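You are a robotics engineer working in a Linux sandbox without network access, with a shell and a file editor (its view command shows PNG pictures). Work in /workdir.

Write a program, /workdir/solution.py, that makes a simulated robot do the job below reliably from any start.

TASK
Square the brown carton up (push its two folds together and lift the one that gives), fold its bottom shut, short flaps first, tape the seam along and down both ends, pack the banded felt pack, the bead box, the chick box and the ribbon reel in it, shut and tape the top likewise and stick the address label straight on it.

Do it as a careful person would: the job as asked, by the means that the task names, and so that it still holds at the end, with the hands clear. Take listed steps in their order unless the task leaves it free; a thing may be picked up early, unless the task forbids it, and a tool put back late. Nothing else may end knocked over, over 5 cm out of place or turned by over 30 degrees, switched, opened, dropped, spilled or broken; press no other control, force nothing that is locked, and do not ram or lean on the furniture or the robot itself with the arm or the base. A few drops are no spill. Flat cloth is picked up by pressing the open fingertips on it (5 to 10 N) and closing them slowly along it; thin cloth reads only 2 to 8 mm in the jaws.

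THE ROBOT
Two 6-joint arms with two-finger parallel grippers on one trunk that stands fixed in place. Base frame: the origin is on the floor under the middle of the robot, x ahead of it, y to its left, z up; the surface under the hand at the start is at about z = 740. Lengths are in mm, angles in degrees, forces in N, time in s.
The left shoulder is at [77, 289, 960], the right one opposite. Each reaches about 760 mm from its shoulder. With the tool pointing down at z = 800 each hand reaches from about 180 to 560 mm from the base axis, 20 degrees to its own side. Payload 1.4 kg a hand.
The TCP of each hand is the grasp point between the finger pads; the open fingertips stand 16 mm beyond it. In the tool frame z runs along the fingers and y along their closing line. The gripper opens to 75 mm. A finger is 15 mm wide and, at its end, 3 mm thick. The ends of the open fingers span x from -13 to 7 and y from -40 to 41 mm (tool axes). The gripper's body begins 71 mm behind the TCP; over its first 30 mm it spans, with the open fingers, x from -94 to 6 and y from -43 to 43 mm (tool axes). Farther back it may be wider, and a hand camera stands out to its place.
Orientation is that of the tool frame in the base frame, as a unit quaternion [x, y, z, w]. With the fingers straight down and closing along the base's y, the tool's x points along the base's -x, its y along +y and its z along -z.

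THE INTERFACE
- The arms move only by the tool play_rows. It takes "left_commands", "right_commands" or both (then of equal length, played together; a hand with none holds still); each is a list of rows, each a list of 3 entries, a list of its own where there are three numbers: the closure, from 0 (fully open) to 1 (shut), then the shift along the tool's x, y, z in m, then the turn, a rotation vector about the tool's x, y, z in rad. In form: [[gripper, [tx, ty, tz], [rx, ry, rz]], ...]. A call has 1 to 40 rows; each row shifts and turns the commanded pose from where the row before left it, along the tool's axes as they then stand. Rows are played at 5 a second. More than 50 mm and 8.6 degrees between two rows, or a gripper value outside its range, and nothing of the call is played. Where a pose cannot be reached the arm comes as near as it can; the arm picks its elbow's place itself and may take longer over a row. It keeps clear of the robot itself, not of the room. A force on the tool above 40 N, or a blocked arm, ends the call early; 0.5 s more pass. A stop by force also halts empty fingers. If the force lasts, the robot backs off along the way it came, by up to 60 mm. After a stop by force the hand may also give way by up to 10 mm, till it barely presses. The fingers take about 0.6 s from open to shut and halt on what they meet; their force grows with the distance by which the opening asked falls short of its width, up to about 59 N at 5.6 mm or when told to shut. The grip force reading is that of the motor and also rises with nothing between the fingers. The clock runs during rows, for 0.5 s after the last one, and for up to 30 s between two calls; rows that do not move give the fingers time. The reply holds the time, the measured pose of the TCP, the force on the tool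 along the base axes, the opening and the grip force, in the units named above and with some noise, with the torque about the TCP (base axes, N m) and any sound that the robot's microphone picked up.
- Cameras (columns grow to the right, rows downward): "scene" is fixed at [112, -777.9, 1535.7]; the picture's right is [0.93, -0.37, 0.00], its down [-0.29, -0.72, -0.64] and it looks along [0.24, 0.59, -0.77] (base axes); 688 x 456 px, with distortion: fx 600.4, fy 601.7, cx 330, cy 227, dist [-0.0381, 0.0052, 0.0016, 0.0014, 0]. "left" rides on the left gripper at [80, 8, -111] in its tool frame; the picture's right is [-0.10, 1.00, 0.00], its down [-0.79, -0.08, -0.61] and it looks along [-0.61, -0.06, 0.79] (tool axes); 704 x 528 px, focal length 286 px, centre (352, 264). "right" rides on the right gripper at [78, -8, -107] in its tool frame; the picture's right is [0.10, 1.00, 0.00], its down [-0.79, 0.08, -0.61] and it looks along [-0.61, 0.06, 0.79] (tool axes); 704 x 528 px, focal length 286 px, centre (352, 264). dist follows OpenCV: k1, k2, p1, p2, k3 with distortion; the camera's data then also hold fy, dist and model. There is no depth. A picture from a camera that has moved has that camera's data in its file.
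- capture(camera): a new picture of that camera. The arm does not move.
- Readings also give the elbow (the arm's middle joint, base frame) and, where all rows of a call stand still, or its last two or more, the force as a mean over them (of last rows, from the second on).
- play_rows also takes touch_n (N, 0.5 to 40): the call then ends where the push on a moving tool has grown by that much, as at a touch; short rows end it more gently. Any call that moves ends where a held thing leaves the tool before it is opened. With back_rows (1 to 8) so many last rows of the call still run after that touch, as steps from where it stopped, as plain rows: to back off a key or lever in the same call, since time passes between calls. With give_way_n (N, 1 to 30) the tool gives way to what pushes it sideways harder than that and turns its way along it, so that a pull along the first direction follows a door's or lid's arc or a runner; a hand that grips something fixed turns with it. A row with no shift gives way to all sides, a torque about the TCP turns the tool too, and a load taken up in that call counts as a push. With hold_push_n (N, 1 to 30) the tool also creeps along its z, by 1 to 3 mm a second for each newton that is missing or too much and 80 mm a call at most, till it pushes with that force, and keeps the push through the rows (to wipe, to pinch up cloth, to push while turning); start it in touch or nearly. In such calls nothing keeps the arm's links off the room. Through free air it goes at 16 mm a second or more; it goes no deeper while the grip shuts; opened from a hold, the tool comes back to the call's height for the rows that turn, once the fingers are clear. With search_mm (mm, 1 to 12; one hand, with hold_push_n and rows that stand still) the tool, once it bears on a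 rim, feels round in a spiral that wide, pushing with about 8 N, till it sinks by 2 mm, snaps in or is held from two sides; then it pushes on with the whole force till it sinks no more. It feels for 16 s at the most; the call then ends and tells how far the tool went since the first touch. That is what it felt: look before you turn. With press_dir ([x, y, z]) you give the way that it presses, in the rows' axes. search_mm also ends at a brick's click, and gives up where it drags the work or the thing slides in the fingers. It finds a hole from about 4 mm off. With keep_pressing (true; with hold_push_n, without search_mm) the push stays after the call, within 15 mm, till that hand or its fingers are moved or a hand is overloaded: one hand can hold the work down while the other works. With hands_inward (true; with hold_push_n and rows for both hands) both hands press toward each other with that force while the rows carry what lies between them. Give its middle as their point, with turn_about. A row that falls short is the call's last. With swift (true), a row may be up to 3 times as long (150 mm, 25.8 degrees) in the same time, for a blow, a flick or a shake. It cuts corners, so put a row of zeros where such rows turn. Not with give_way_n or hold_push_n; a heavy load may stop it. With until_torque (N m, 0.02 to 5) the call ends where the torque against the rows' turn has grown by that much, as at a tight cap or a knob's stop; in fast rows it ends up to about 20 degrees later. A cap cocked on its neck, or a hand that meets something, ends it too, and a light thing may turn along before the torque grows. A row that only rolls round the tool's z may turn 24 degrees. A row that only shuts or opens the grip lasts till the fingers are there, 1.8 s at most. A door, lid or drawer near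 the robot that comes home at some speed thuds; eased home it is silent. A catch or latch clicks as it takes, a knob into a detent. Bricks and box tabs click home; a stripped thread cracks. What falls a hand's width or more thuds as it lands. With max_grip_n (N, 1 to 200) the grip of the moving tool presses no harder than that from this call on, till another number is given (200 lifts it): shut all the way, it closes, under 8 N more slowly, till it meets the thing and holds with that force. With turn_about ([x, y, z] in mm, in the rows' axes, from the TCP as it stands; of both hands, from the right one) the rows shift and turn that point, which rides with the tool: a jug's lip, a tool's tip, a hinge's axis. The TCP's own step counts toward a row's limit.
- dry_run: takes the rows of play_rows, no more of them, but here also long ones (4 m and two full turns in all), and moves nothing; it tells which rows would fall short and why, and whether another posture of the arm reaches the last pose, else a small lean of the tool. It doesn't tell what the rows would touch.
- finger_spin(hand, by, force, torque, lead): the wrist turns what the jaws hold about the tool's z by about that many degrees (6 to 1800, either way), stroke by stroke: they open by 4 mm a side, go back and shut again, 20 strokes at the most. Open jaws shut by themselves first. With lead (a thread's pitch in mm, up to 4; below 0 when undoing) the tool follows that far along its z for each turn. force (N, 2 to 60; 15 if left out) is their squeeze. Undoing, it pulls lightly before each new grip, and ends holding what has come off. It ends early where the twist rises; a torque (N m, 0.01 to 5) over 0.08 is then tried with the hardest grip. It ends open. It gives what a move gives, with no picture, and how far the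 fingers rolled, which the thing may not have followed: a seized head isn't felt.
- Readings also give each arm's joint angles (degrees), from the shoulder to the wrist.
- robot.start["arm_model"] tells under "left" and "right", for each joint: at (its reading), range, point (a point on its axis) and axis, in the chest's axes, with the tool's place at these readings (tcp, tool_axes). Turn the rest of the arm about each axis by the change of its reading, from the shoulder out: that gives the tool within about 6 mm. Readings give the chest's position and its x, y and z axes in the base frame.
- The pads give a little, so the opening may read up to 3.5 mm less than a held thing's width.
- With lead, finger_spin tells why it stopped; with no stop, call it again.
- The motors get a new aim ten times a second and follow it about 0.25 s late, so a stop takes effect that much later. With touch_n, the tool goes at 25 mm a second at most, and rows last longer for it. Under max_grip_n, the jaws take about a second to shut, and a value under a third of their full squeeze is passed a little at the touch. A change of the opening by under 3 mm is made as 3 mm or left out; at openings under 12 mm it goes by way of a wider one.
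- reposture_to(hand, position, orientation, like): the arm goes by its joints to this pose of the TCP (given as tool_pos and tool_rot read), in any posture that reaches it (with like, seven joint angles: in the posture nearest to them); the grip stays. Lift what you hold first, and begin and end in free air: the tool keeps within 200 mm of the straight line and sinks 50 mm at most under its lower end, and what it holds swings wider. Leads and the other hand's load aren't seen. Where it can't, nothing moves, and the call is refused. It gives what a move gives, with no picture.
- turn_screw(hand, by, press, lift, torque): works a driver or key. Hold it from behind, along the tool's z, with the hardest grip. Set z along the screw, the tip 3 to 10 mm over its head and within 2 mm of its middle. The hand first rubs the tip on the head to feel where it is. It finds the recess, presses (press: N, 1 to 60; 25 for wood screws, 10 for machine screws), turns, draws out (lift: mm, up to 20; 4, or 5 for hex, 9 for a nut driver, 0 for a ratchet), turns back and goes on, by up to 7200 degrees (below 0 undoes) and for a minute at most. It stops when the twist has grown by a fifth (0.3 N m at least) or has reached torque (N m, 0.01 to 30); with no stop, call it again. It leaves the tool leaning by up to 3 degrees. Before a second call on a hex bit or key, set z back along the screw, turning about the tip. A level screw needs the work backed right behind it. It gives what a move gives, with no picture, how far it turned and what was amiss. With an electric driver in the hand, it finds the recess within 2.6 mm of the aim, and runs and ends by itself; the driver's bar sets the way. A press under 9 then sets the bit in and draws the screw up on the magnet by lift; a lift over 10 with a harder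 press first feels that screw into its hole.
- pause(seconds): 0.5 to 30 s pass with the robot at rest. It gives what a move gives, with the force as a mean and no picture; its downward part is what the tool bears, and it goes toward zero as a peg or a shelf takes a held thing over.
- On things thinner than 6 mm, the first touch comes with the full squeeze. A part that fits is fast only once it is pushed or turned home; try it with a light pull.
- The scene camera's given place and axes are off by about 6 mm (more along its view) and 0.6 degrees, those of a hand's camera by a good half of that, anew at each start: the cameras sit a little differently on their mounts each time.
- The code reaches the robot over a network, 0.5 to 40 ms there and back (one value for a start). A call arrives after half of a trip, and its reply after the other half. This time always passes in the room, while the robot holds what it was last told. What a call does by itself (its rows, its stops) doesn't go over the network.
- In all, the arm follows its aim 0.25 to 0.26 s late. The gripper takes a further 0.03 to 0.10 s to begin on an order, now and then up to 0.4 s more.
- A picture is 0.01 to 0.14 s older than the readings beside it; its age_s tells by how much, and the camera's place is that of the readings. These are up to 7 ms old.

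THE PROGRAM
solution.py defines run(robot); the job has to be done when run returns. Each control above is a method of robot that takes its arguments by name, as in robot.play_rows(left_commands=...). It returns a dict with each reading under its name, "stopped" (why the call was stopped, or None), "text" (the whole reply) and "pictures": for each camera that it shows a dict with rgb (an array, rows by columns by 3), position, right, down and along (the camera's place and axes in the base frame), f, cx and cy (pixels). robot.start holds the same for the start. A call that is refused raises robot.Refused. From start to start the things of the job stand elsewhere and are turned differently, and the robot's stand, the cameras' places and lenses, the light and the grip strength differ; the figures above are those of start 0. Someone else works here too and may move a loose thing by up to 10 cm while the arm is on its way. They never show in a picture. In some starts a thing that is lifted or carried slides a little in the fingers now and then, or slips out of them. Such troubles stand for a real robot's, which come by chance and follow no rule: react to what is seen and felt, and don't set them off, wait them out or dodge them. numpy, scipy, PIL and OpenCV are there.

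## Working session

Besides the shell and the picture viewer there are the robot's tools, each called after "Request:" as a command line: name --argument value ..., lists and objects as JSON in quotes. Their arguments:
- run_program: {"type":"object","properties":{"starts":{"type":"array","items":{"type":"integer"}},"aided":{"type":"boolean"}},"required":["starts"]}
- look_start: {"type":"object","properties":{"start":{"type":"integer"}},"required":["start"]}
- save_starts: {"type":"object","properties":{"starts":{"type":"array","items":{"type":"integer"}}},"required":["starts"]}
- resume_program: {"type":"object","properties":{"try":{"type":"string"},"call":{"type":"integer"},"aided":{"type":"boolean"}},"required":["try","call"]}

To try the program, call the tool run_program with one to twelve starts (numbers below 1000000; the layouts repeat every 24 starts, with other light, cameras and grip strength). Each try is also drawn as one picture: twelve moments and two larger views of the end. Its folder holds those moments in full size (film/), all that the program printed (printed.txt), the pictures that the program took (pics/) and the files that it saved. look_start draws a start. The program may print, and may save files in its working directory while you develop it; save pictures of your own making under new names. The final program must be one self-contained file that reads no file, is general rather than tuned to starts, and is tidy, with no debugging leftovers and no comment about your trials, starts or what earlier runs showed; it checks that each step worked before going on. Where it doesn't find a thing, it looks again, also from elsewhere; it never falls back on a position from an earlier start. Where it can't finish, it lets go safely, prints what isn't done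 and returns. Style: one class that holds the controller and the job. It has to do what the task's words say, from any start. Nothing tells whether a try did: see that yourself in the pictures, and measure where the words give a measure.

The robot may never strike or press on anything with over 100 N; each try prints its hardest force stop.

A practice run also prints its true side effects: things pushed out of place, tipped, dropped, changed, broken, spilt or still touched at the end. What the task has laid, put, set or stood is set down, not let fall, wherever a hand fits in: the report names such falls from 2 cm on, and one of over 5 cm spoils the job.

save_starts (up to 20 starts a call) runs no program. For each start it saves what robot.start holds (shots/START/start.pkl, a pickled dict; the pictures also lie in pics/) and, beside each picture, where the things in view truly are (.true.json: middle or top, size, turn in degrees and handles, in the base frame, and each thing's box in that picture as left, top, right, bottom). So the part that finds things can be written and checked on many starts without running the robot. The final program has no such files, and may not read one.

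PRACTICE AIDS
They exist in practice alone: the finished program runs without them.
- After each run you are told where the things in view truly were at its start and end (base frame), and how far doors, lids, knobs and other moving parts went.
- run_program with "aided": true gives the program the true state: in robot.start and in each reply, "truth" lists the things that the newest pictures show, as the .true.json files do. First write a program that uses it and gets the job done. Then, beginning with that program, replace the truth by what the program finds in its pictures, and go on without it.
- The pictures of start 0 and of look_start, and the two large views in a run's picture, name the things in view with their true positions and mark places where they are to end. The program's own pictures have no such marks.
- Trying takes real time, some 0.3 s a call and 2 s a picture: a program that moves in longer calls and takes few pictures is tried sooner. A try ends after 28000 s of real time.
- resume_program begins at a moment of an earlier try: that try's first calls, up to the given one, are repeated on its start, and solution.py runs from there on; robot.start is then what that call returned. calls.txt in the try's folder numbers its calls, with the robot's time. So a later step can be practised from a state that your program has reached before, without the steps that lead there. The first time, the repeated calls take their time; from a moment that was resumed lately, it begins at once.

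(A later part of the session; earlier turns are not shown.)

View /workdir/v/o.png

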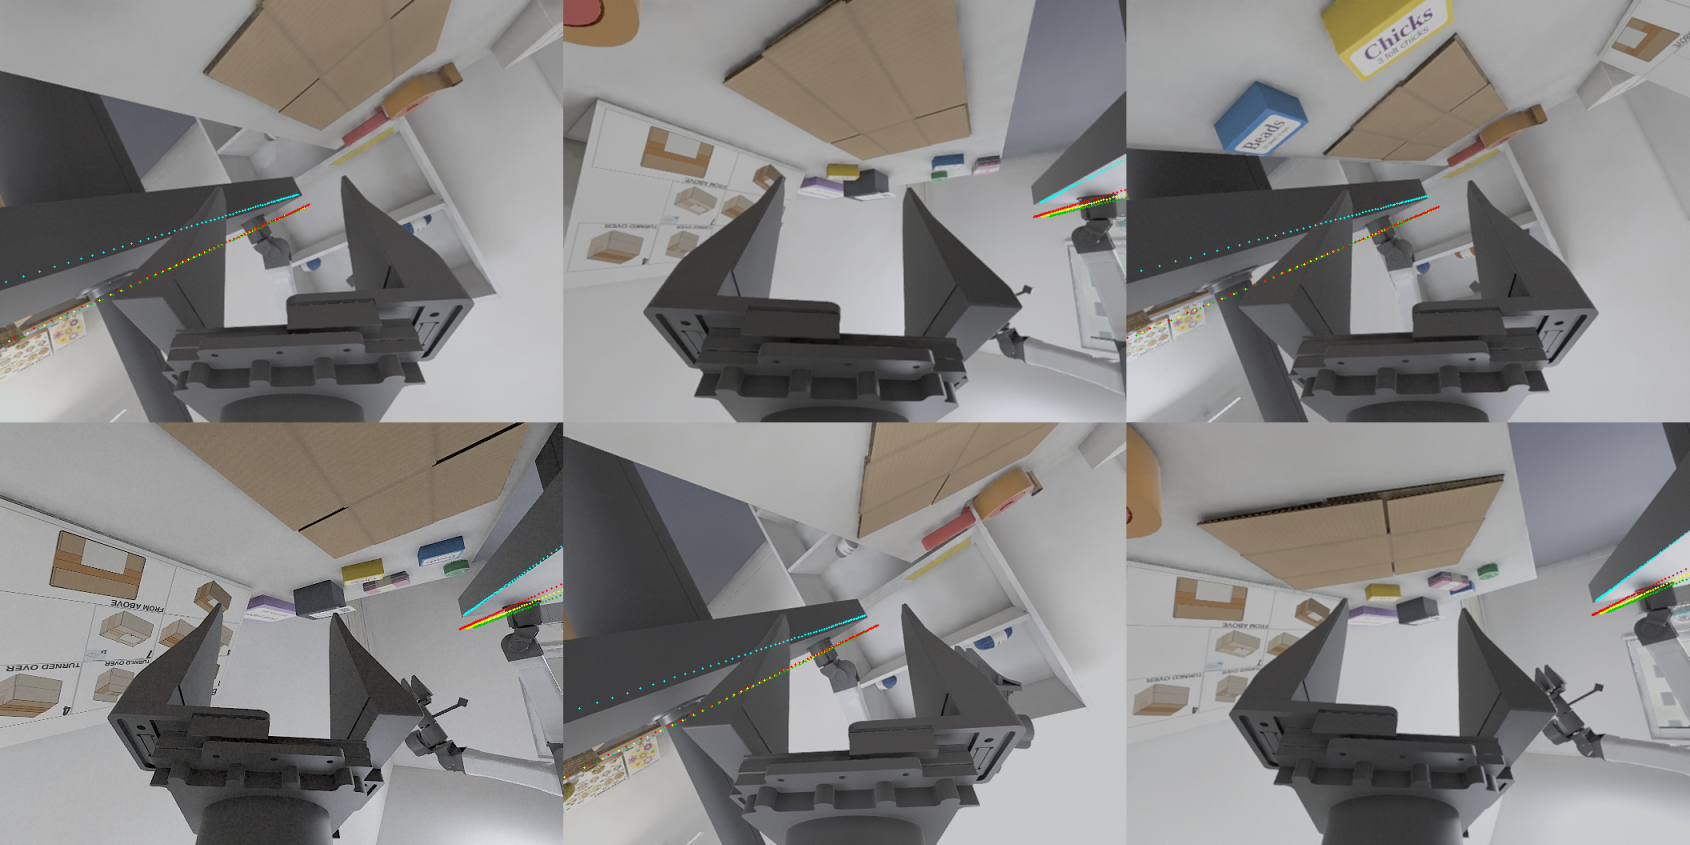

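```bash
cd /workdir; sed -i "s|^g.expect(lying.*|st=pickle.load(open('/workdir/runs/086_start1/state/75.pk','rb')); g.expect(st['box'],OPEN,OPEN); g.overview(g.corners('carton').mean(0))|; s|A(48,0,872),np.eye(3),A(103,475,25)|A(50,0,820),np.eye(3),A(100,480,40)|; s|np.linspace(0,len(ways\['right'\]),16)|np.linspace(0,len(ways['right']),9)|" /tmp/s6.py; python3 /tmp/s6.py; python3 tile.py p 1 1.5 runs/086_start1/film/11_163s.png:0,0,400,400
```

```text
{'left': '[-20 -10 100 60 90 0]', 'right': '[-25 -1 112 55 59 -9]'}
left ['[43 18 97 33 67 105]']
right ['[-25 -1 113 54 59 -8]', '[-5 -13 118 56 75 -36]', '[15 -21 126 62 90 -56]', '[46 -36 136 76 108 -85]', '[82 -47 147 78 141 -103]', '[82 -47 159 64 141 -103]']
[-25 -1 112 55 59 -9] [344 -343 965] upper 136 base 169 beam 163
[-25 -1 113 54 59 -8] [343 -342 965] upper 135 base 167 beam 163
[-15 -7 116 55 67 -22] [328 -320 965] upper 136 base 162 beam 160
[-0 -15 120 58 79 -41] [303 -296 966] upper 150 base 171 beam 173
[15 -21 126 62 90 -56] [272 -280 963] upper 148 base 167 beam 135
[39 -33 134 73 103 -78] [223 -273 969] upper 94 base 112 beam 102
[64 -42 142 77 125 -94] [225 -258 989] upper 53 base 69 beam 112
[82 -47 150 74 141 -103] [229 -226 1001] upper 56 base 70 beam 101
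[82 -47 159 64 141 -103] [228 -227 960] upper 43 base 59 beam 60
```

```bash
cd /workdir; python3 - <<'E'
import pickle,glob
for k in range(52,59):
    try: r=pickle.load(open('/workdir/runs/086_start5/state/%d.pk'%k,'rb'))['reading']; print(k,r['left_grip_width'],r['left_grip_force'],r['left_tool_pos'])
    except FileNotFoundError: pass
E
python3 - <<'E'
import sys; sys.path.insert(0,'/workdir')
from ed import *
sub(30,'''"stand": (vec(-20, 0, 600), np.eye(3), vec(150, 400, 295))}''','''"beam": (vec(50, 0, 820), np.eye(3), vec(115, 495, 55)), "mast": (vec(-20, 0, 1200), np.eye(3), vec(45, 45, 340))}''',
'''    def clearance(self, hand, q, blocks, opening=None, touching=False):
        """The least gap to the blocks; if the fingertips touch, a smaller gap counts as much near them."""
''','''    def clearance(self, hand, q, blocks, opening=None, touching=False):
        """The least gap to the blocks and to the own upper arm; if the fingertips touch, a smaller gap counts as much near them."""
''','''        return gaps.min(-1)

    def arms_gap''','''        elbow, middle = centres[..., -3:-2, :], centres[..., -1:, :]
        upper_arm = elbow + (middle - elbow) * vec(0.8, 1.2, 1.6, 2, 2)[:, None] - times((0, 0, 0, 0, 55), Z)
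        return np.minimum(gaps.min(-1), ball_gaps((centres[..., :-8, :], radii[:-8]), (upper_arm, np.full(5, 55))))

    def arms_gap''','''        other = self.balls(OTHER[hand], other_q)

        def gaps(q):
            balls = self.balls(hand, q, opening)
            return np.minimum((block_gaps(balls[0], blocks) - balls[1]).min(-1), ball_gaps(balls, other) - ARMS_APART + 15)
''','''
        def gaps(q):
            return np.minimum(self.clearance(hand, q, blocks, opening), self.arms_gap(hand, q, other_q, opening) - ARMS_APART + 15)
''')
sub(35,'''                wish = unit(unit((target - vec(60, 300 * SIDE[hand], 0)) * vec(1, 1, 0)) - 1.5 * Z)
                dislike = 40 * (1 - sight @ wish) + 3 * (1 + ATTITUDES[:, :, 0] @ frame(wish, Z)[:, 0] * -1)
                tasks[hand] = dict(knots=[dict(place=target - 340 * sight, axes''','''                wish = unit(0.5 * X - 0.8 * SIDE[hand] * Y - 1.4 * Z)
                place = target - 340 * sight
                dislike = 40 * (1 - sight @ wish) + ((self.solve(hand, place, ATTITUDES, CAMERA) - PARKED) ** 2).sum(1) / 2500
                tasks[hand] = dict(knots=[dict(place=place, axes''',
'''        score, arguments = self.best_fit(views, model, [0 * Z], SLACK)
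        if name == "carton":
''','''        score, arguments = self.best_fit(views, {**model, "spread": np.minimum(model["spread"], 3)}, [0 * Z], SLACK)
        if score < GOOD_MATCH:
            score, arguments = self.best_fit(views, model, [0 * Z], SLACK)
        if name == "carton":
''')
E
cat > /tmp/s9.py <<'E'
import sys; sys.path.insert(0,'/workdir')
from x3 import *
g=Dev(None,None,at=1); g.blocks['back']=(A(860,-250,885),np.eye(3),A(190,330,145))
for box in(lying((400,-160),90),lying((350,-290),90),upright(*standing((420,-105),140,127)),upright(*standing((410,-265),170,53))):
    g.expect(box,OPEN,OPEN); t=time.time(); g.overview(g.corners('carton').mean(0))
    print([ (f0(g.aim[h]),f0(g.pose(h,None,CAMERA)[0]),'%.0f'%g.clearance(h,g.aim[h],g.surroundings())) for h in SIDE],'%.1f'%(time.time()-t))
E
python3 /tmp/s9.py
```

```text
52 75.0 0.1 [496.9, 75.8, 847.7]
53 75.0 0.1 [498.4, 72.0, 810.9]
54 75.0 0.0 [499.1, 69.3, 771.0]
55 75.0 0.3 [496.4, 71.3, 765.9]
56 39.3 14.0 [495.9, 69.8, 766.5]
57 75.0 0.0 [496.0, 70.1, 766.5]
58 75.0 0.1 [493.0, 76.0, 841.4]
[('[41 26 80 40 66 44]', '[268 -12 1057]', '48'), ('[-9 -3 102 69 66 -32]', '[235 -367 1074]', '89')] 0.2
[('[56 42 55 45 75 57]', '[218 -142 1057]', '48'), ('[-6 -15 107 74 89 -81]', '[253 -441 1130]', '105')] 0.2
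[('[29 32 59 61 60 17]', '[337 82 1090]', '23'), ('[6 10 77 75 71 -30]', '[312 -313 1118]', '51')] 1.0
[('[41 50 48 49 66 58]', '[333 -91 1047]', '55'), ('[-18 15 87 69 65 -26]', '[291 -403 1056]', '54')] 0.1
```

```bash
cd /workdir; python3 - <<'E'
from ed import *
cut(80,'        tilt, roll, spin','    def pick(','''        slanted = lean > 0
        tilt, roll, spin, aside = combinations(np.arange(-lean, lean + 1, 4), (-10, 0, 10) if slanted else (0,), spins(half),
                                               (-1, 0, 1) if slanted and half[0] > half[1] else (0,))
        tool = axes @ turn(Z, spin) @ DOWN @ turn(Y, tilt) @ turn(X, roll)
        tip = TIP + times(np.where(half[0] > half[1], 4, -1), X)
        depth = np.minimum(13 + np.abs(roll) / 2 + np.abs(tilt) / 10, 2 * half[2] - 5 - np.abs(roll) / 2 - 10 * np.abs(sin(tilt)))
        place = centre + times(half[2] - depth, Z) + times(aside * (half[0] - 17), axes[:, 0])
        knots = [dict(place=place + times(height, unit(Z - tool[:, :, 2])), axes=tool, blocks=self.surroundings(name),
                      dislike=np.abs(tilt) / 6 + np.abs(roll) / 3 + 6 * np.abs(aside)) for height in (80, 40, 0)]
        return self.plan(hand, knots, tip, min(2 * half[1] + 22, STROKE), PARKED, rigid=True, touching=True)

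''')
sub(80,'''        if not 2 * half[1] - 8 < self.jaws(hand, 0, max_grip_n=20) < 2 * half[1] + 4:''','''        squeeze, give = (9, 18) if name == "felt pack" else (20, 8)
        if not -give < self.jaws(hand, 0, max_grip_n=squeeze) - 2 * half[1] < 4:''',
'''        if not self.plan_pick("right", name, self.places[name], 0):
            self.move_thing(name, self.handovers(name))
''','''        for _ in range(3):
            if not self.plan_pick("right", name, self.places[name], 0):
                self.move_thing(name, chain(self.handovers(name), self.free_places(name, [], WORK)))
''')
cut(38,'    def free_places(','    def tidy(','''    def free_places(self, name, zones, near):
        """Places for a thing that lie clear of the zones and of the other things, the roomiest and nearest first."""
        others = [footprint(block) for block in self.surroundings("table", name)]
        x, y, azimuth = combinations(np.arange(200, 620, 15), np.arange(-110, 380, 15), range(-90, 90, 30))
        points = np.column_stack([x, y, 0 * x + TABLE])[:, None] + spots((0 * Z, np.eye(3), GOODS[name])) @ np.swapaxes(turn(Z, azimuth), 1, 2)
        room = block_gaps(points, others).min(1)
        free = (room > 20) & (block_gaps(points, others + zones).min(1) > 20)
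        dislike = np.maximum(55 - room, 0) / 8 + np.hypot(x - near[0], y - near[1]) / 60
        for index in np.flatnonzero(free)[np.argsort(dislike[free])]:
            place = vec(x[index], y[index], azimuth[index])
            if self.ashore(bulk(name, place)[name]) > 14:
                yield place

''')
sub(38,'self.free_places(name, zones))','self.free_places(name, zones, STORE))','(room > 20) & (block_gaps(points, others + zones).min(1) > 20)','block_gaps(points, others + zones).min(1) > 20')
sub(27,'FLOOR, MOST_LEAN = 7.0, 52','FLOOR, MOST_LEAN, STORE = 7.0, 52, vec(370, 130)')
E
cat > /tmp/m3.py <<'E'
import sys; sys.path.insert(0,'/workdir')
from x3 import *
for k in(1,4,0,3,12):
    g=Blind(k); g.say=lambda *a:0; go(g,0,2); g.choose_work(); self=g
    for goal in(g.places['flat carton'],g.squaring_place()):
        steps = [(2, 0, 0, 14, 0), (2, 18, 1, 0, 0), (30, 6, 0, 0, 0), (80, 4, 0, 0, 0), (105, 4, 0, 0, SLIDE)]
        ways, zones = self.squaring(on_table(goal), steps, dict.fromkeys(SIDE, 0)), self.flat_zones(goal); fixed = self.surroundings("table", "carton", *GOODS)
        print(k,f0(goal),'%.1f'%g.awkwardness(goal),'margin',f0([margin(way["aims"]).min() for way in ways.values()]),'clear',[f0(self.clearance(hand, way["q"], fixed, way["opening"])) for hand, way in ways.items()],'gaps',f0([self.gap(["feeder"], zones),self.gap(["gun"], zones),self.gap(["feeder"], [patch(goal, SLIDE - 195, 0, 124)]),self.ashore(patch(goal, -125, 270, 70))]))
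E
python3 /tmp/m3.py; (python3 /tmp/m1.py 10 14 > /tmp/a.txt & python3 /tmp/m1.py 11 3 > /tmp/b.txt; wait; cat /tmp/a.txt /tmp/b.txt)
```

```text
1 [446 -100 -90] 15.6 margin [44 17] clear ['[19 30 24 17 53]', '[-7 2 63 147 139]'] gaps [91 47 71 116]
1 [370 -90 -96] 0.0 margin [42 37] clear ['[66 73 70 69 93]', '[31 39 70 72 64]'] gaps [92 71 102 12]
4 [430 -145 -99] 11.6 margin [34 29] clear ['[24 33 28 21 53]', '[-3 7 72 112 104]'] gaps [98 36 80 72]
4 [390 -115 -96] 0.0 margin [44 34] clear ['[49 55 52 53 76]', '[31 40 87 84 75]'] gaps [85 40 68 44]
0 [300 -189 -86] 51.0 margin [44 18] clear ['[7 8 5 -6 -5]', '[-11 -10 57 49 36]'] gaps [62 46 109 76]
0 [350 -115 -90] 16.8 margin [47 32] clear ['[-6 -5 -8 -3 12]', '[22 31 79 58 47]'] gaps [33 56 31 132]
3 [408 -252 -178] 296.7 margin [-28 -31] clear ['[34 37 36 42 38]', '[-81 -81 -79 21 22]'] gaps [51 164 122 0]
3 [350 -165 -90] 17.6 margin [53 28] clear ['[-6 -6 -9 -4 12]', '[21 30 79 52 39]'] gaps [24 87 33 134]
12 [443 -227 -99] 93.8 margin [-20 13] clear ['[-5 -1 -5 -22 12]', '[-8 5 71 125 113]'] gaps [11 67 66 146]
12 [350 -240 -96] 16.6 margin [35 14] clear ['[10 22 13 -0 31]', '[6 17 63 78 62]'] gaps [25 62 89 112]
10 FAIL after step 1: operand 'Any' does not support ufuncs (__array_ufunc__=None) ['make_room', 'tidy', 'w', 'move_thing', 'pick'] W [ 410. -150.] flat[372 -269 -97] t 76 cpu 3
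14 FAIL after step 1: operand 'Any' does not support ufuncs (__array_ufunc__=None) ['make_room', 'tidy', 'w', 'move_thing', 'pick'] W [ 420. -135.] flat[446 -241 -95] t 76 cpu 3
11 FAIL after step 1: operand 'Any' does not support ufuncs (__array_ufunc__=None) ['make_room', 'tidy', 'w', 'move_thing', 'pick'] W [ 420. -105.] flat[439 -237 -5] t 77 cpu 3
3 FAIL after step 1: operand 'Any' does not support ufuncs (__array_ufunc__=None) ['make_room', 'tidy', 'w', 'move_thing', 'pick'] W [ 420. -135.] flat[408 -252 -178] t 78 cpu 3
```

```bash
cd /workdir; wc -l src/*.py dev.py x3.py; cat src/10_geometry.py src/20_carton.py
```

```text
   185 src/10_geometry.py
   118 src/20_carton.py
    37 src/25_gun.py
    21 src/27_goods.py
   222 src/28_sight.py
   330 src/30_control.py
   221 src/35_look.py
    99 src/38_room.py
    62 src/40_square.py
    93 src/50_turn.py
    61 src/60_fold.py
   165 src/70_tape.py
   130 src/80_pack.py
    32 src/90_job.py
   166 dev.py
    65 x3.py
  2007 total
"""Square up a flat carton, tape its bottom, pack it, tape its top and label it.

Lengths are in mm, angles in degrees and forces in N, all in the base frame.
"""
import re
from contextlib import suppress
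from itertools import chain

import cv2
import numpy as np
from scipy.spatial.transform import Rotation

X, Y, Z = np.eye(3)
TABLE = 740.0
SIDE = {"left": 1, "right": -1}
OTHER = {"left": "right", "right": "left"}

# The arms: link lengths, joint ranges and joint stiffness (N m per rad).
UPPER_ARM, FOREARM, ELBOW_BEND, WRIST = 264.0, 252.2, 13.76, 73.9
WRIST_TO_TCP = np.array([44.0, 0.0, 166.4])
LOWEST = np.array([-148.0, -88.0, 31.0, -88.0, 2.0, -118.0])
HIGHEST = np.array([173.0, 118.0, 175.0, 88.0, 178.0, 118.0])
STIFFNESS = np.array([80.0, 80.0, 80.0, 10.0, 10.0, 10.0])
FLEX = np.array([(0, 0.75, 0, 0, 0, 0), (0, 0.45, 0.95, 0, 0, 0), (0, 0.14, 0.3, 0.5, 0, 0), (0, 0, 0, 0, -0.45, 0),
                 (0, -0.7, -0.1, 0, 0, 0)])
PARKED = np.array([-20.0, -10.0, 100.0, 60.0, 90.0, 0.0])
STROKE = 75.0
ARMS_APART = 30.0

# The hand as balls: a finger in rows of (z, x from, x to, radius), the rest as (x, y, z, radius).
FINGER_ROWS = ((14, -6, 5, 2), (4, -17, 3, 3.5), (-8, -27, 2, 5), (-22, -38, 0, 7), (-37, -56, -3, 10),
               (-56, -81, -6, 13.5))
HAND_BALLS = ([(x, y, -90, 22) for x in (-74, -44, -14) for y in (-25, 25)]
              + [(-44, 0, z, 33) for z in (-120, -145, -166)]
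              + [(x, 0, -119, 10) for x in (5, 25, 45, 62)] + [(88, 0, -119, 24)])

# The carton: half the distances between its creases, its card and its flaps.
HALF_LENGTH, HALF_WIDTH, HALF_HEIGHT, SHORT_CREASE = 110.0, 75.0, 48.0, 44.9
CARD, FLAP = 3.5, 76.0


class Trouble(Exception):
    """A step of the job can't be done."""


def vec(*values):
    return np.array(values, float)


def unit(v):
    v = np.asarray(v, float)
    return v / np.linalg.norm(v, axis=-1, keepdims=True)


def sin(deg):
    return np.sin(np.radians(deg))


def cos(deg):
    return np.cos(np.radians(deg))


def arctan(y, x):
    return np.degrees(np.arctan2(y, x))


def times(amount, direction):
    """Amounts of any shape, each along a direction."""
    return np.asarray(amount, float)[..., None] * direction


def apply(matrix, v):
    return (matrix @ np.asarray(v, float)[..., None])[..., 0]


def turn(axis, deg):
    """Rotation matrices about an axis; both arguments broadcast."""
    cross = np.cross(np.eye(3), unit(axis)[..., None, :])
    deg = np.asarray(deg, float)[..., None, None]
    return np.eye(3) + sin(deg) * cross + (1 - cos(deg)) * (cross @ cross)


def frame(z, x):
    """Axes, as columns, with the given z and an x as near as may be to the given one."""
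    z, x = np.broadcast_arrays(unit(z), np.asarray(x, float))
    x = unit(x - z * (x * z).sum(-1, keepdims=True))
    return np.stack([x, np.cross(z, x), z], -1)


def heading(deg):
    return times(cos(deg), X) + times(sin(deg), Y)


def angle_between(a, b):
    return np.degrees(np.arccos(np.clip(((a * b).sum((-1, -2)) - 1) / 2, -1, 1)))


def combinations(*choices):
    """Every combination of the choices."""
    return [a.ravel() for a in np.meshgrid(*[np.asarray(c, float) for c in choices], indexing="ij")]


def blend(knots, at):
    """Rows on the polygon through the knots, at fractional knot numbers."""
    knots = np.asarray(knots, float)
    low = np.clip(np.floor(at).astype(int), 0, max(len(knots) - 2, 0))
    share = (at - low).reshape(-1, *[1] * (knots.ndim - 1))
    return knots[low] * (1 - share) + knots[np.minimum(low + 1, len(knots) - 1)] * share


def forward(hand, q):
    """The TCP, the tool's axes, the arm's joints and the wrist link's axes, as the motors reckon them."""
    side = SIDE[hand]
    q = np.moveaxis(np.asarray(q, float), -1, 0)
    swing = turn(Z, -side * q[0])
    points = [vec(60, 300 * side, 960) + 20 * swing[..., 0]]
    for length, lean in ((UPPER_ARM, q[1]), (FOREARM, q[1] + q[2] - ELBOW_BEND), (WRIST, q[1] + q[2] + q[3])):
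        points.append(points[-1] + length * (times(sin(lean), swing[..., 0]) + times(cos(lean), Z)))
    link = swing @ turn(Y, q[1] + q[2] + q[3])
    axes = link @ turn(X, side * (90 - q[4])) @ turn(Z, -side * q[5])
    return points[-1] + axes @ WRIST_TO_TCP, axes, points, link


def inverse(hand, position, axes):
    """The joint angles for a pose of the TCP; out of reach, the elbow is straight."""
    side = SIDE[hand]
    wrist = position - axes @ WRIST_TO_TCP - vec(60, 300 * side, 960)
    swing = arctan(wrist[..., 1], wrist[..., 0])
    local = turn(Z, -swing) @ axes
    pitch = (arctan(local[..., 0, 2], local[..., 2, 2]) + 60) % 360 - 60
    yaw = np.degrees(np.arcsin(np.clip(-local[..., 1, 2], -1, 1)))
    rest = turn(X, -yaw) @ turn(Y, -pitch) @ local
    out = np.hypot(wrist[..., 0], wrist[..., 1]) - 20 - WRIST * sin(pitch)
    up = wrist[..., 2] - WRIST * cos(pitch)
    span = np.hypot(out, up)
    bend = np.degrees(np.arccos(np.clip((span ** 2 - UPPER_ARM ** 2 - FOREARM ** 2) / (2 * UPPER_ARM * FOREARM), -1, 1)))
    lean = arctan(out, up) - arctan(FOREARM * sin(bend), UPPER_ARM + FOREARM * cos(bend))
    q = [-side * swing, lean, bend + ELBOW_BEND, pitch - lean - bend - ELBOW_BEND, 90 - side * yaw,
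         -side * arctan(rest[..., 1, 0], rest[..., 0, 0])]
    return np.stack(q, -1)


def offsets(q, error):
    """By how much the links stand off the readings of their joints, through an arm's errors and its weight."""
    q = np.asarray(q, float)
    leans = np.cumsum(q[..., 1:4], -1) - ELBOW_BEND * Y
    return error[:6] + np.concatenate([sin(leans), cos(leans[..., 2:]) * cos(q[..., 4:5]), np.ones_like(q[..., :1])], -1) @ FLEX


def margin(q):
    """How far the joints are from the ends of their ranges."""
    return np.minimum(q - LOWEST, HIGHEST - q).min(-1)


def attitudes(step=13, most=105):
    """Tool axes spread evenly over all that point down or lean by up to the given angle."""
    ways = [times(sin(tilt), heading(np.linspace(0, 360, 1 + int(360 * sin(tilt) / step), endpoint=False))) - cos(tilt) * Z
            for tilt in np.arange(0, most, step)]
    upright = frame(np.vstack(ways), vec(0.01, 0.003, 1))
    return (upright[:, None] @ turn(Z, np.arange(0, 360, 15))).reshape(-1, 3, 3)


def hand_balls(opening):
    """Balls (x, y, z, radius) that fill the hand, in tool axes."""
    fingers = [(x, side * (opening / 2 + r), z, r) for z, first, last, r in FINGER_ROWS for side in (1, -1)
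               for x in np.linspace(first, last, 2 + int((last - first) / (1.5 * r + 9)))]
    return np.array(fingers + HAND_BALLS, float)


def block_gaps(centres, blocks):
    """The distance of each point from the nearest block; a block is (centre, axes, half size)."""
    middle, axes, half = (np.array(part, np.float32) for part in zip(*blocks))
    columns = axes.transpose(1, 2, 0).reshape(3, -1)
    local = centres.astype(np.float32) @ columns - np.einsum("mi,mij->jm", middle, axes).ravel()
    beyond = np.abs(local).reshape(*local.shape[:-1], 3, len(half)) - half.T
    outside = np.sqrt((np.maximum(beyond, 0) ** 2).sum(-2))
    return (outside + np.minimum(beyond.max(-2), 0)).min(-1)


def ball_gaps(balls, others):
    """The least distance between two sets of balls, each (centres, radii)."""
    (a, radii), (b, other_radii) = balls, others
    squares = (a * a).sum(-1)[..., :, None] + (b * b).sum(-1)[..., None, :] - 2 * a @ np.swapaxes(b, -1, -2)
    return (np.sqrt(np.maximum(squares, 0)) - radii[:, None] - other_radii).min((-1, -2))



TIP = vec(-0.5, 0, 16)
ATTITUDES = attitudes()
OUTSIDE = vec(HALF_LENGTH + CARD, HALF_WIDTH + CARD, HALF_HEIGHT)
GAUGE_LEAN = 24.0
GAUGE = {hand: fold / sin(GAUGE_LEAN) - 6 for hand, fold in (("left", 4.0), ("right", 9.2))}
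GAUGE_TIP = {hand: vec(-3, -SIDE[hand] * (GAUGE[hand] / 2 + 3), 16) for hand in SIDE}
CROSSWISE = OUTSIDE[[1, 0, 2]]
OPEN, SHUT = (0, 0, 0, 0), (90, 90, 90, 90)
SLIDE, FLAT_PLACE, WORK, WORK_AZIMUTH, PACKING = 65.0, vec(400, -130, -90), vec(420, -105), 140.0, vec(410, -265, 170)
DRAG_ARMS = [vec(x, y, 0) for x, y in ((160, 0), (155, 95), (155, -95), (85, 100), (85, -100))]
FLAPS = {"right": (0, 1), "left": (0, -1), "far": (1, 1), "near": (1, -1)}


def upright(centre, axes):
    """The pose of a standing carton, with z up and x along its seam to the right."""
    return centre, frame(Z, axes[:, 0] * np.sign(axes[:, 0] @ (X - Y)))


def crease(box, name):
    """The middle of an upper flap's crease, the way out of its wall and its half length."""
    (centre, axes), (axis, sign) = box, FLAPS[name]
    out = sign * axes[:, axis]
    return (centre + out * (OUTSIDE[axis] - CARD / 2) + Z * (SHORT_CREASE, HALF_HEIGHT)[axis], out,
            (HALF_WIDTH, HALF_LENGTH)[axis])


def on_flap(box, name, deg, radius, along=0.0, off=CARD / 2):
    """A point on the outside of an upper flap that is folded in by an angle, and the flap's normal."""
    middle, out, _ = crease(box, name)
    normal = cos(deg) * out + sin(deg) * Z
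    return middle + radius * (cos(deg) * Z - sin(deg) * out) + off * normal + along * np.cross(Z, out), normal


def open_carton(box, folds):
    """Blocks for the walls of a standing carton and for those upper flaps whose angles are given."""
    blocks = []
    for name in FLAPS:
        middle, out, half = crease(box, name)
        blocks.append((vec(*middle[:2], (middle[2] + TABLE) / 2), frame(Z, out), vec(CARD / 2, half, (middle[2] - TABLE) / 2)))
        if name in folds:
            point, normal = on_flap(box, name, folds[name], FLAP / 2, off=0)
            blocks.append((point, frame(unit(point - middle), normal), vec(CARD / 2, half, FLAP / 2)))
    return blocks


def whole_carton(box, ends, size=OUTSIDE):
    """One block round a carton whose flaps stand out by so much at its two ends."""
    (centre, axes), (below, above) = box, ends
    return centre + axes[:, 2] * (above - below) / 2, axes, size + Z * (above + below) / 2


def tube(box, hinge, ends, size):
    """Blocks for a carton whose flaps stand out at its ends, without the flap at the hinge."""
    (centre, axes), out = box, -(HALF_HEIGHT + FLAP / 2) * Z
    flaps = [(out + side * (size[0] - CARD / 2) * X, vec(CARD / 2, size[1], FLAP / 2)) for side in (1, -1)]
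    flaps += [(out - hinge[1] * Y, vec(size[0], CARD / 2, FLAP / 2))]
    return [(centre + axes @ middle, axes, half) for middle, half in flaps] + [whole_carton(box, (0, ends[1]), size)]


def lowest_point(block):
    return block[0][2] - np.abs(block[1][2]) @ block[2]


def press_knot(point, normal, force, blocks, axes=ATTITUDES):
    """A knot at which the shut fingertips push on a face; they hold best with their ends or narrow sides."""
    local = apply(np.swapaxes(axes, -1, -2), normal)
    dislike = (1 + local[..., 2]) / 2 + 4 * np.maximum(np.abs(local[..., 1]) - 0.3, 0)
    return dict(place=point + times(np.abs(local) @ vec(7.5, 3, 0), normal), axes=axes, force=-force * normal,
                blocks=blocks, dislike=np.where(local[..., 2] > 0.15, np.inf, dislike))


def hook_knot(box, name, deg, radius, force, blocks, opening, along=0.0, rise=0.0):
    """A knot at which the jaws straddle a flap's edge and the outer finger's pad pushes the flap."""
    point, normal = on_flap(box, name, deg, radius, along)
    out = crease(box, name)[1]
    tilt, lean, swivel, side = combinations(range(-40, 51, 8), range(-60, 61, 10), (-20, -10, 0, 10, 20), (1, -1))
    across = np.cross(Z, out)
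    fingers = times(cos(lean), -times(cos(tilt), Z) - times(sin(tilt), out)) + times(sin(lean), across)
    axes = frame(fingers, times(side, across)) @ turn(Z, swivel)
    inward = axes[:, :, 1] * -np.sign(axes[:, :, 1] @ out)[:, None]
    local = apply(np.swapaxes(axes, 1, 2), normal)
    place = point + rise * Z + inward * opening / 2 + times(7.5 * np.abs(local[:, 0]), normal)
    slant = tilt + max(deg, 0)
    dislike = (swivel / 20) ** 2 + (lean / 60) ** 2 + (np.maximum(slant - 100, 0) / 25) ** 2
    return dict(place=place, axes=axes, force=-force * normal, blocks=blocks,
                dislike=np.where((slant >= 0) & (slant < 145), dislike, np.inf))


def fold_knot(box, name, deg, radius, force, blocks):
    """A knot at which the shut fingertips push a flap from above, where the arm is stiffest."""
    axes = ATTITUDES[ATTITUDES[:, 2, 2] < -cos(55)]
    knot = press_knot(*on_flap(box, name, deg, radius), force, blocks, axes)
    return {**knot, "dislike": 5 * (1 + axes[:, 2, 2])}


def pinch_knot(box, name, inward, depth, force, blocks):
    """A knot at which the jaws straddle an end wall and its folded flap, off the middle, where the hand has room."""
    middle, out, _ = crease(box, name)
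    tilts = (0,) if depth >= 0 else (-16, -8, 0, 8, 16)
    tilt, lean, side, along = combinations(tilts, (-16, -8, 0, 8, 16), (1, -1), (5, 15, 25, 35))
    across = times(side, np.cross(Z, out))
    fingers = times(sin(lean), across) + times(sin(tilt), out) - times(cos(lean) * cos(tilt), Z)
    return dict(place=middle - inward * out - depth * Z + times(along, across), force=-force * Z, blocks=blocks,
                axes=frame(fingers, across), dislike=(np.abs(lean) + np.abs(tilt)) / 20)


def standing(place, azimuth, height):
    """The pose of a carton that stands with its z down and its x to the right at this azimuth."""
    along = -heading(azimuth)
    return vec(*place, TABLE + height), np.column_stack([along, np.cross(-Z, along), -Z])


def lying(place, azimuth, size=OUTSIDE):
    """The pose of a carton on its side, with its z away from the robot."""
    along = -heading(azimuth)
    return vec(*place, TABLE + size[1]), np.column_stack([along, -Z, np.cross(Z, along)])
```

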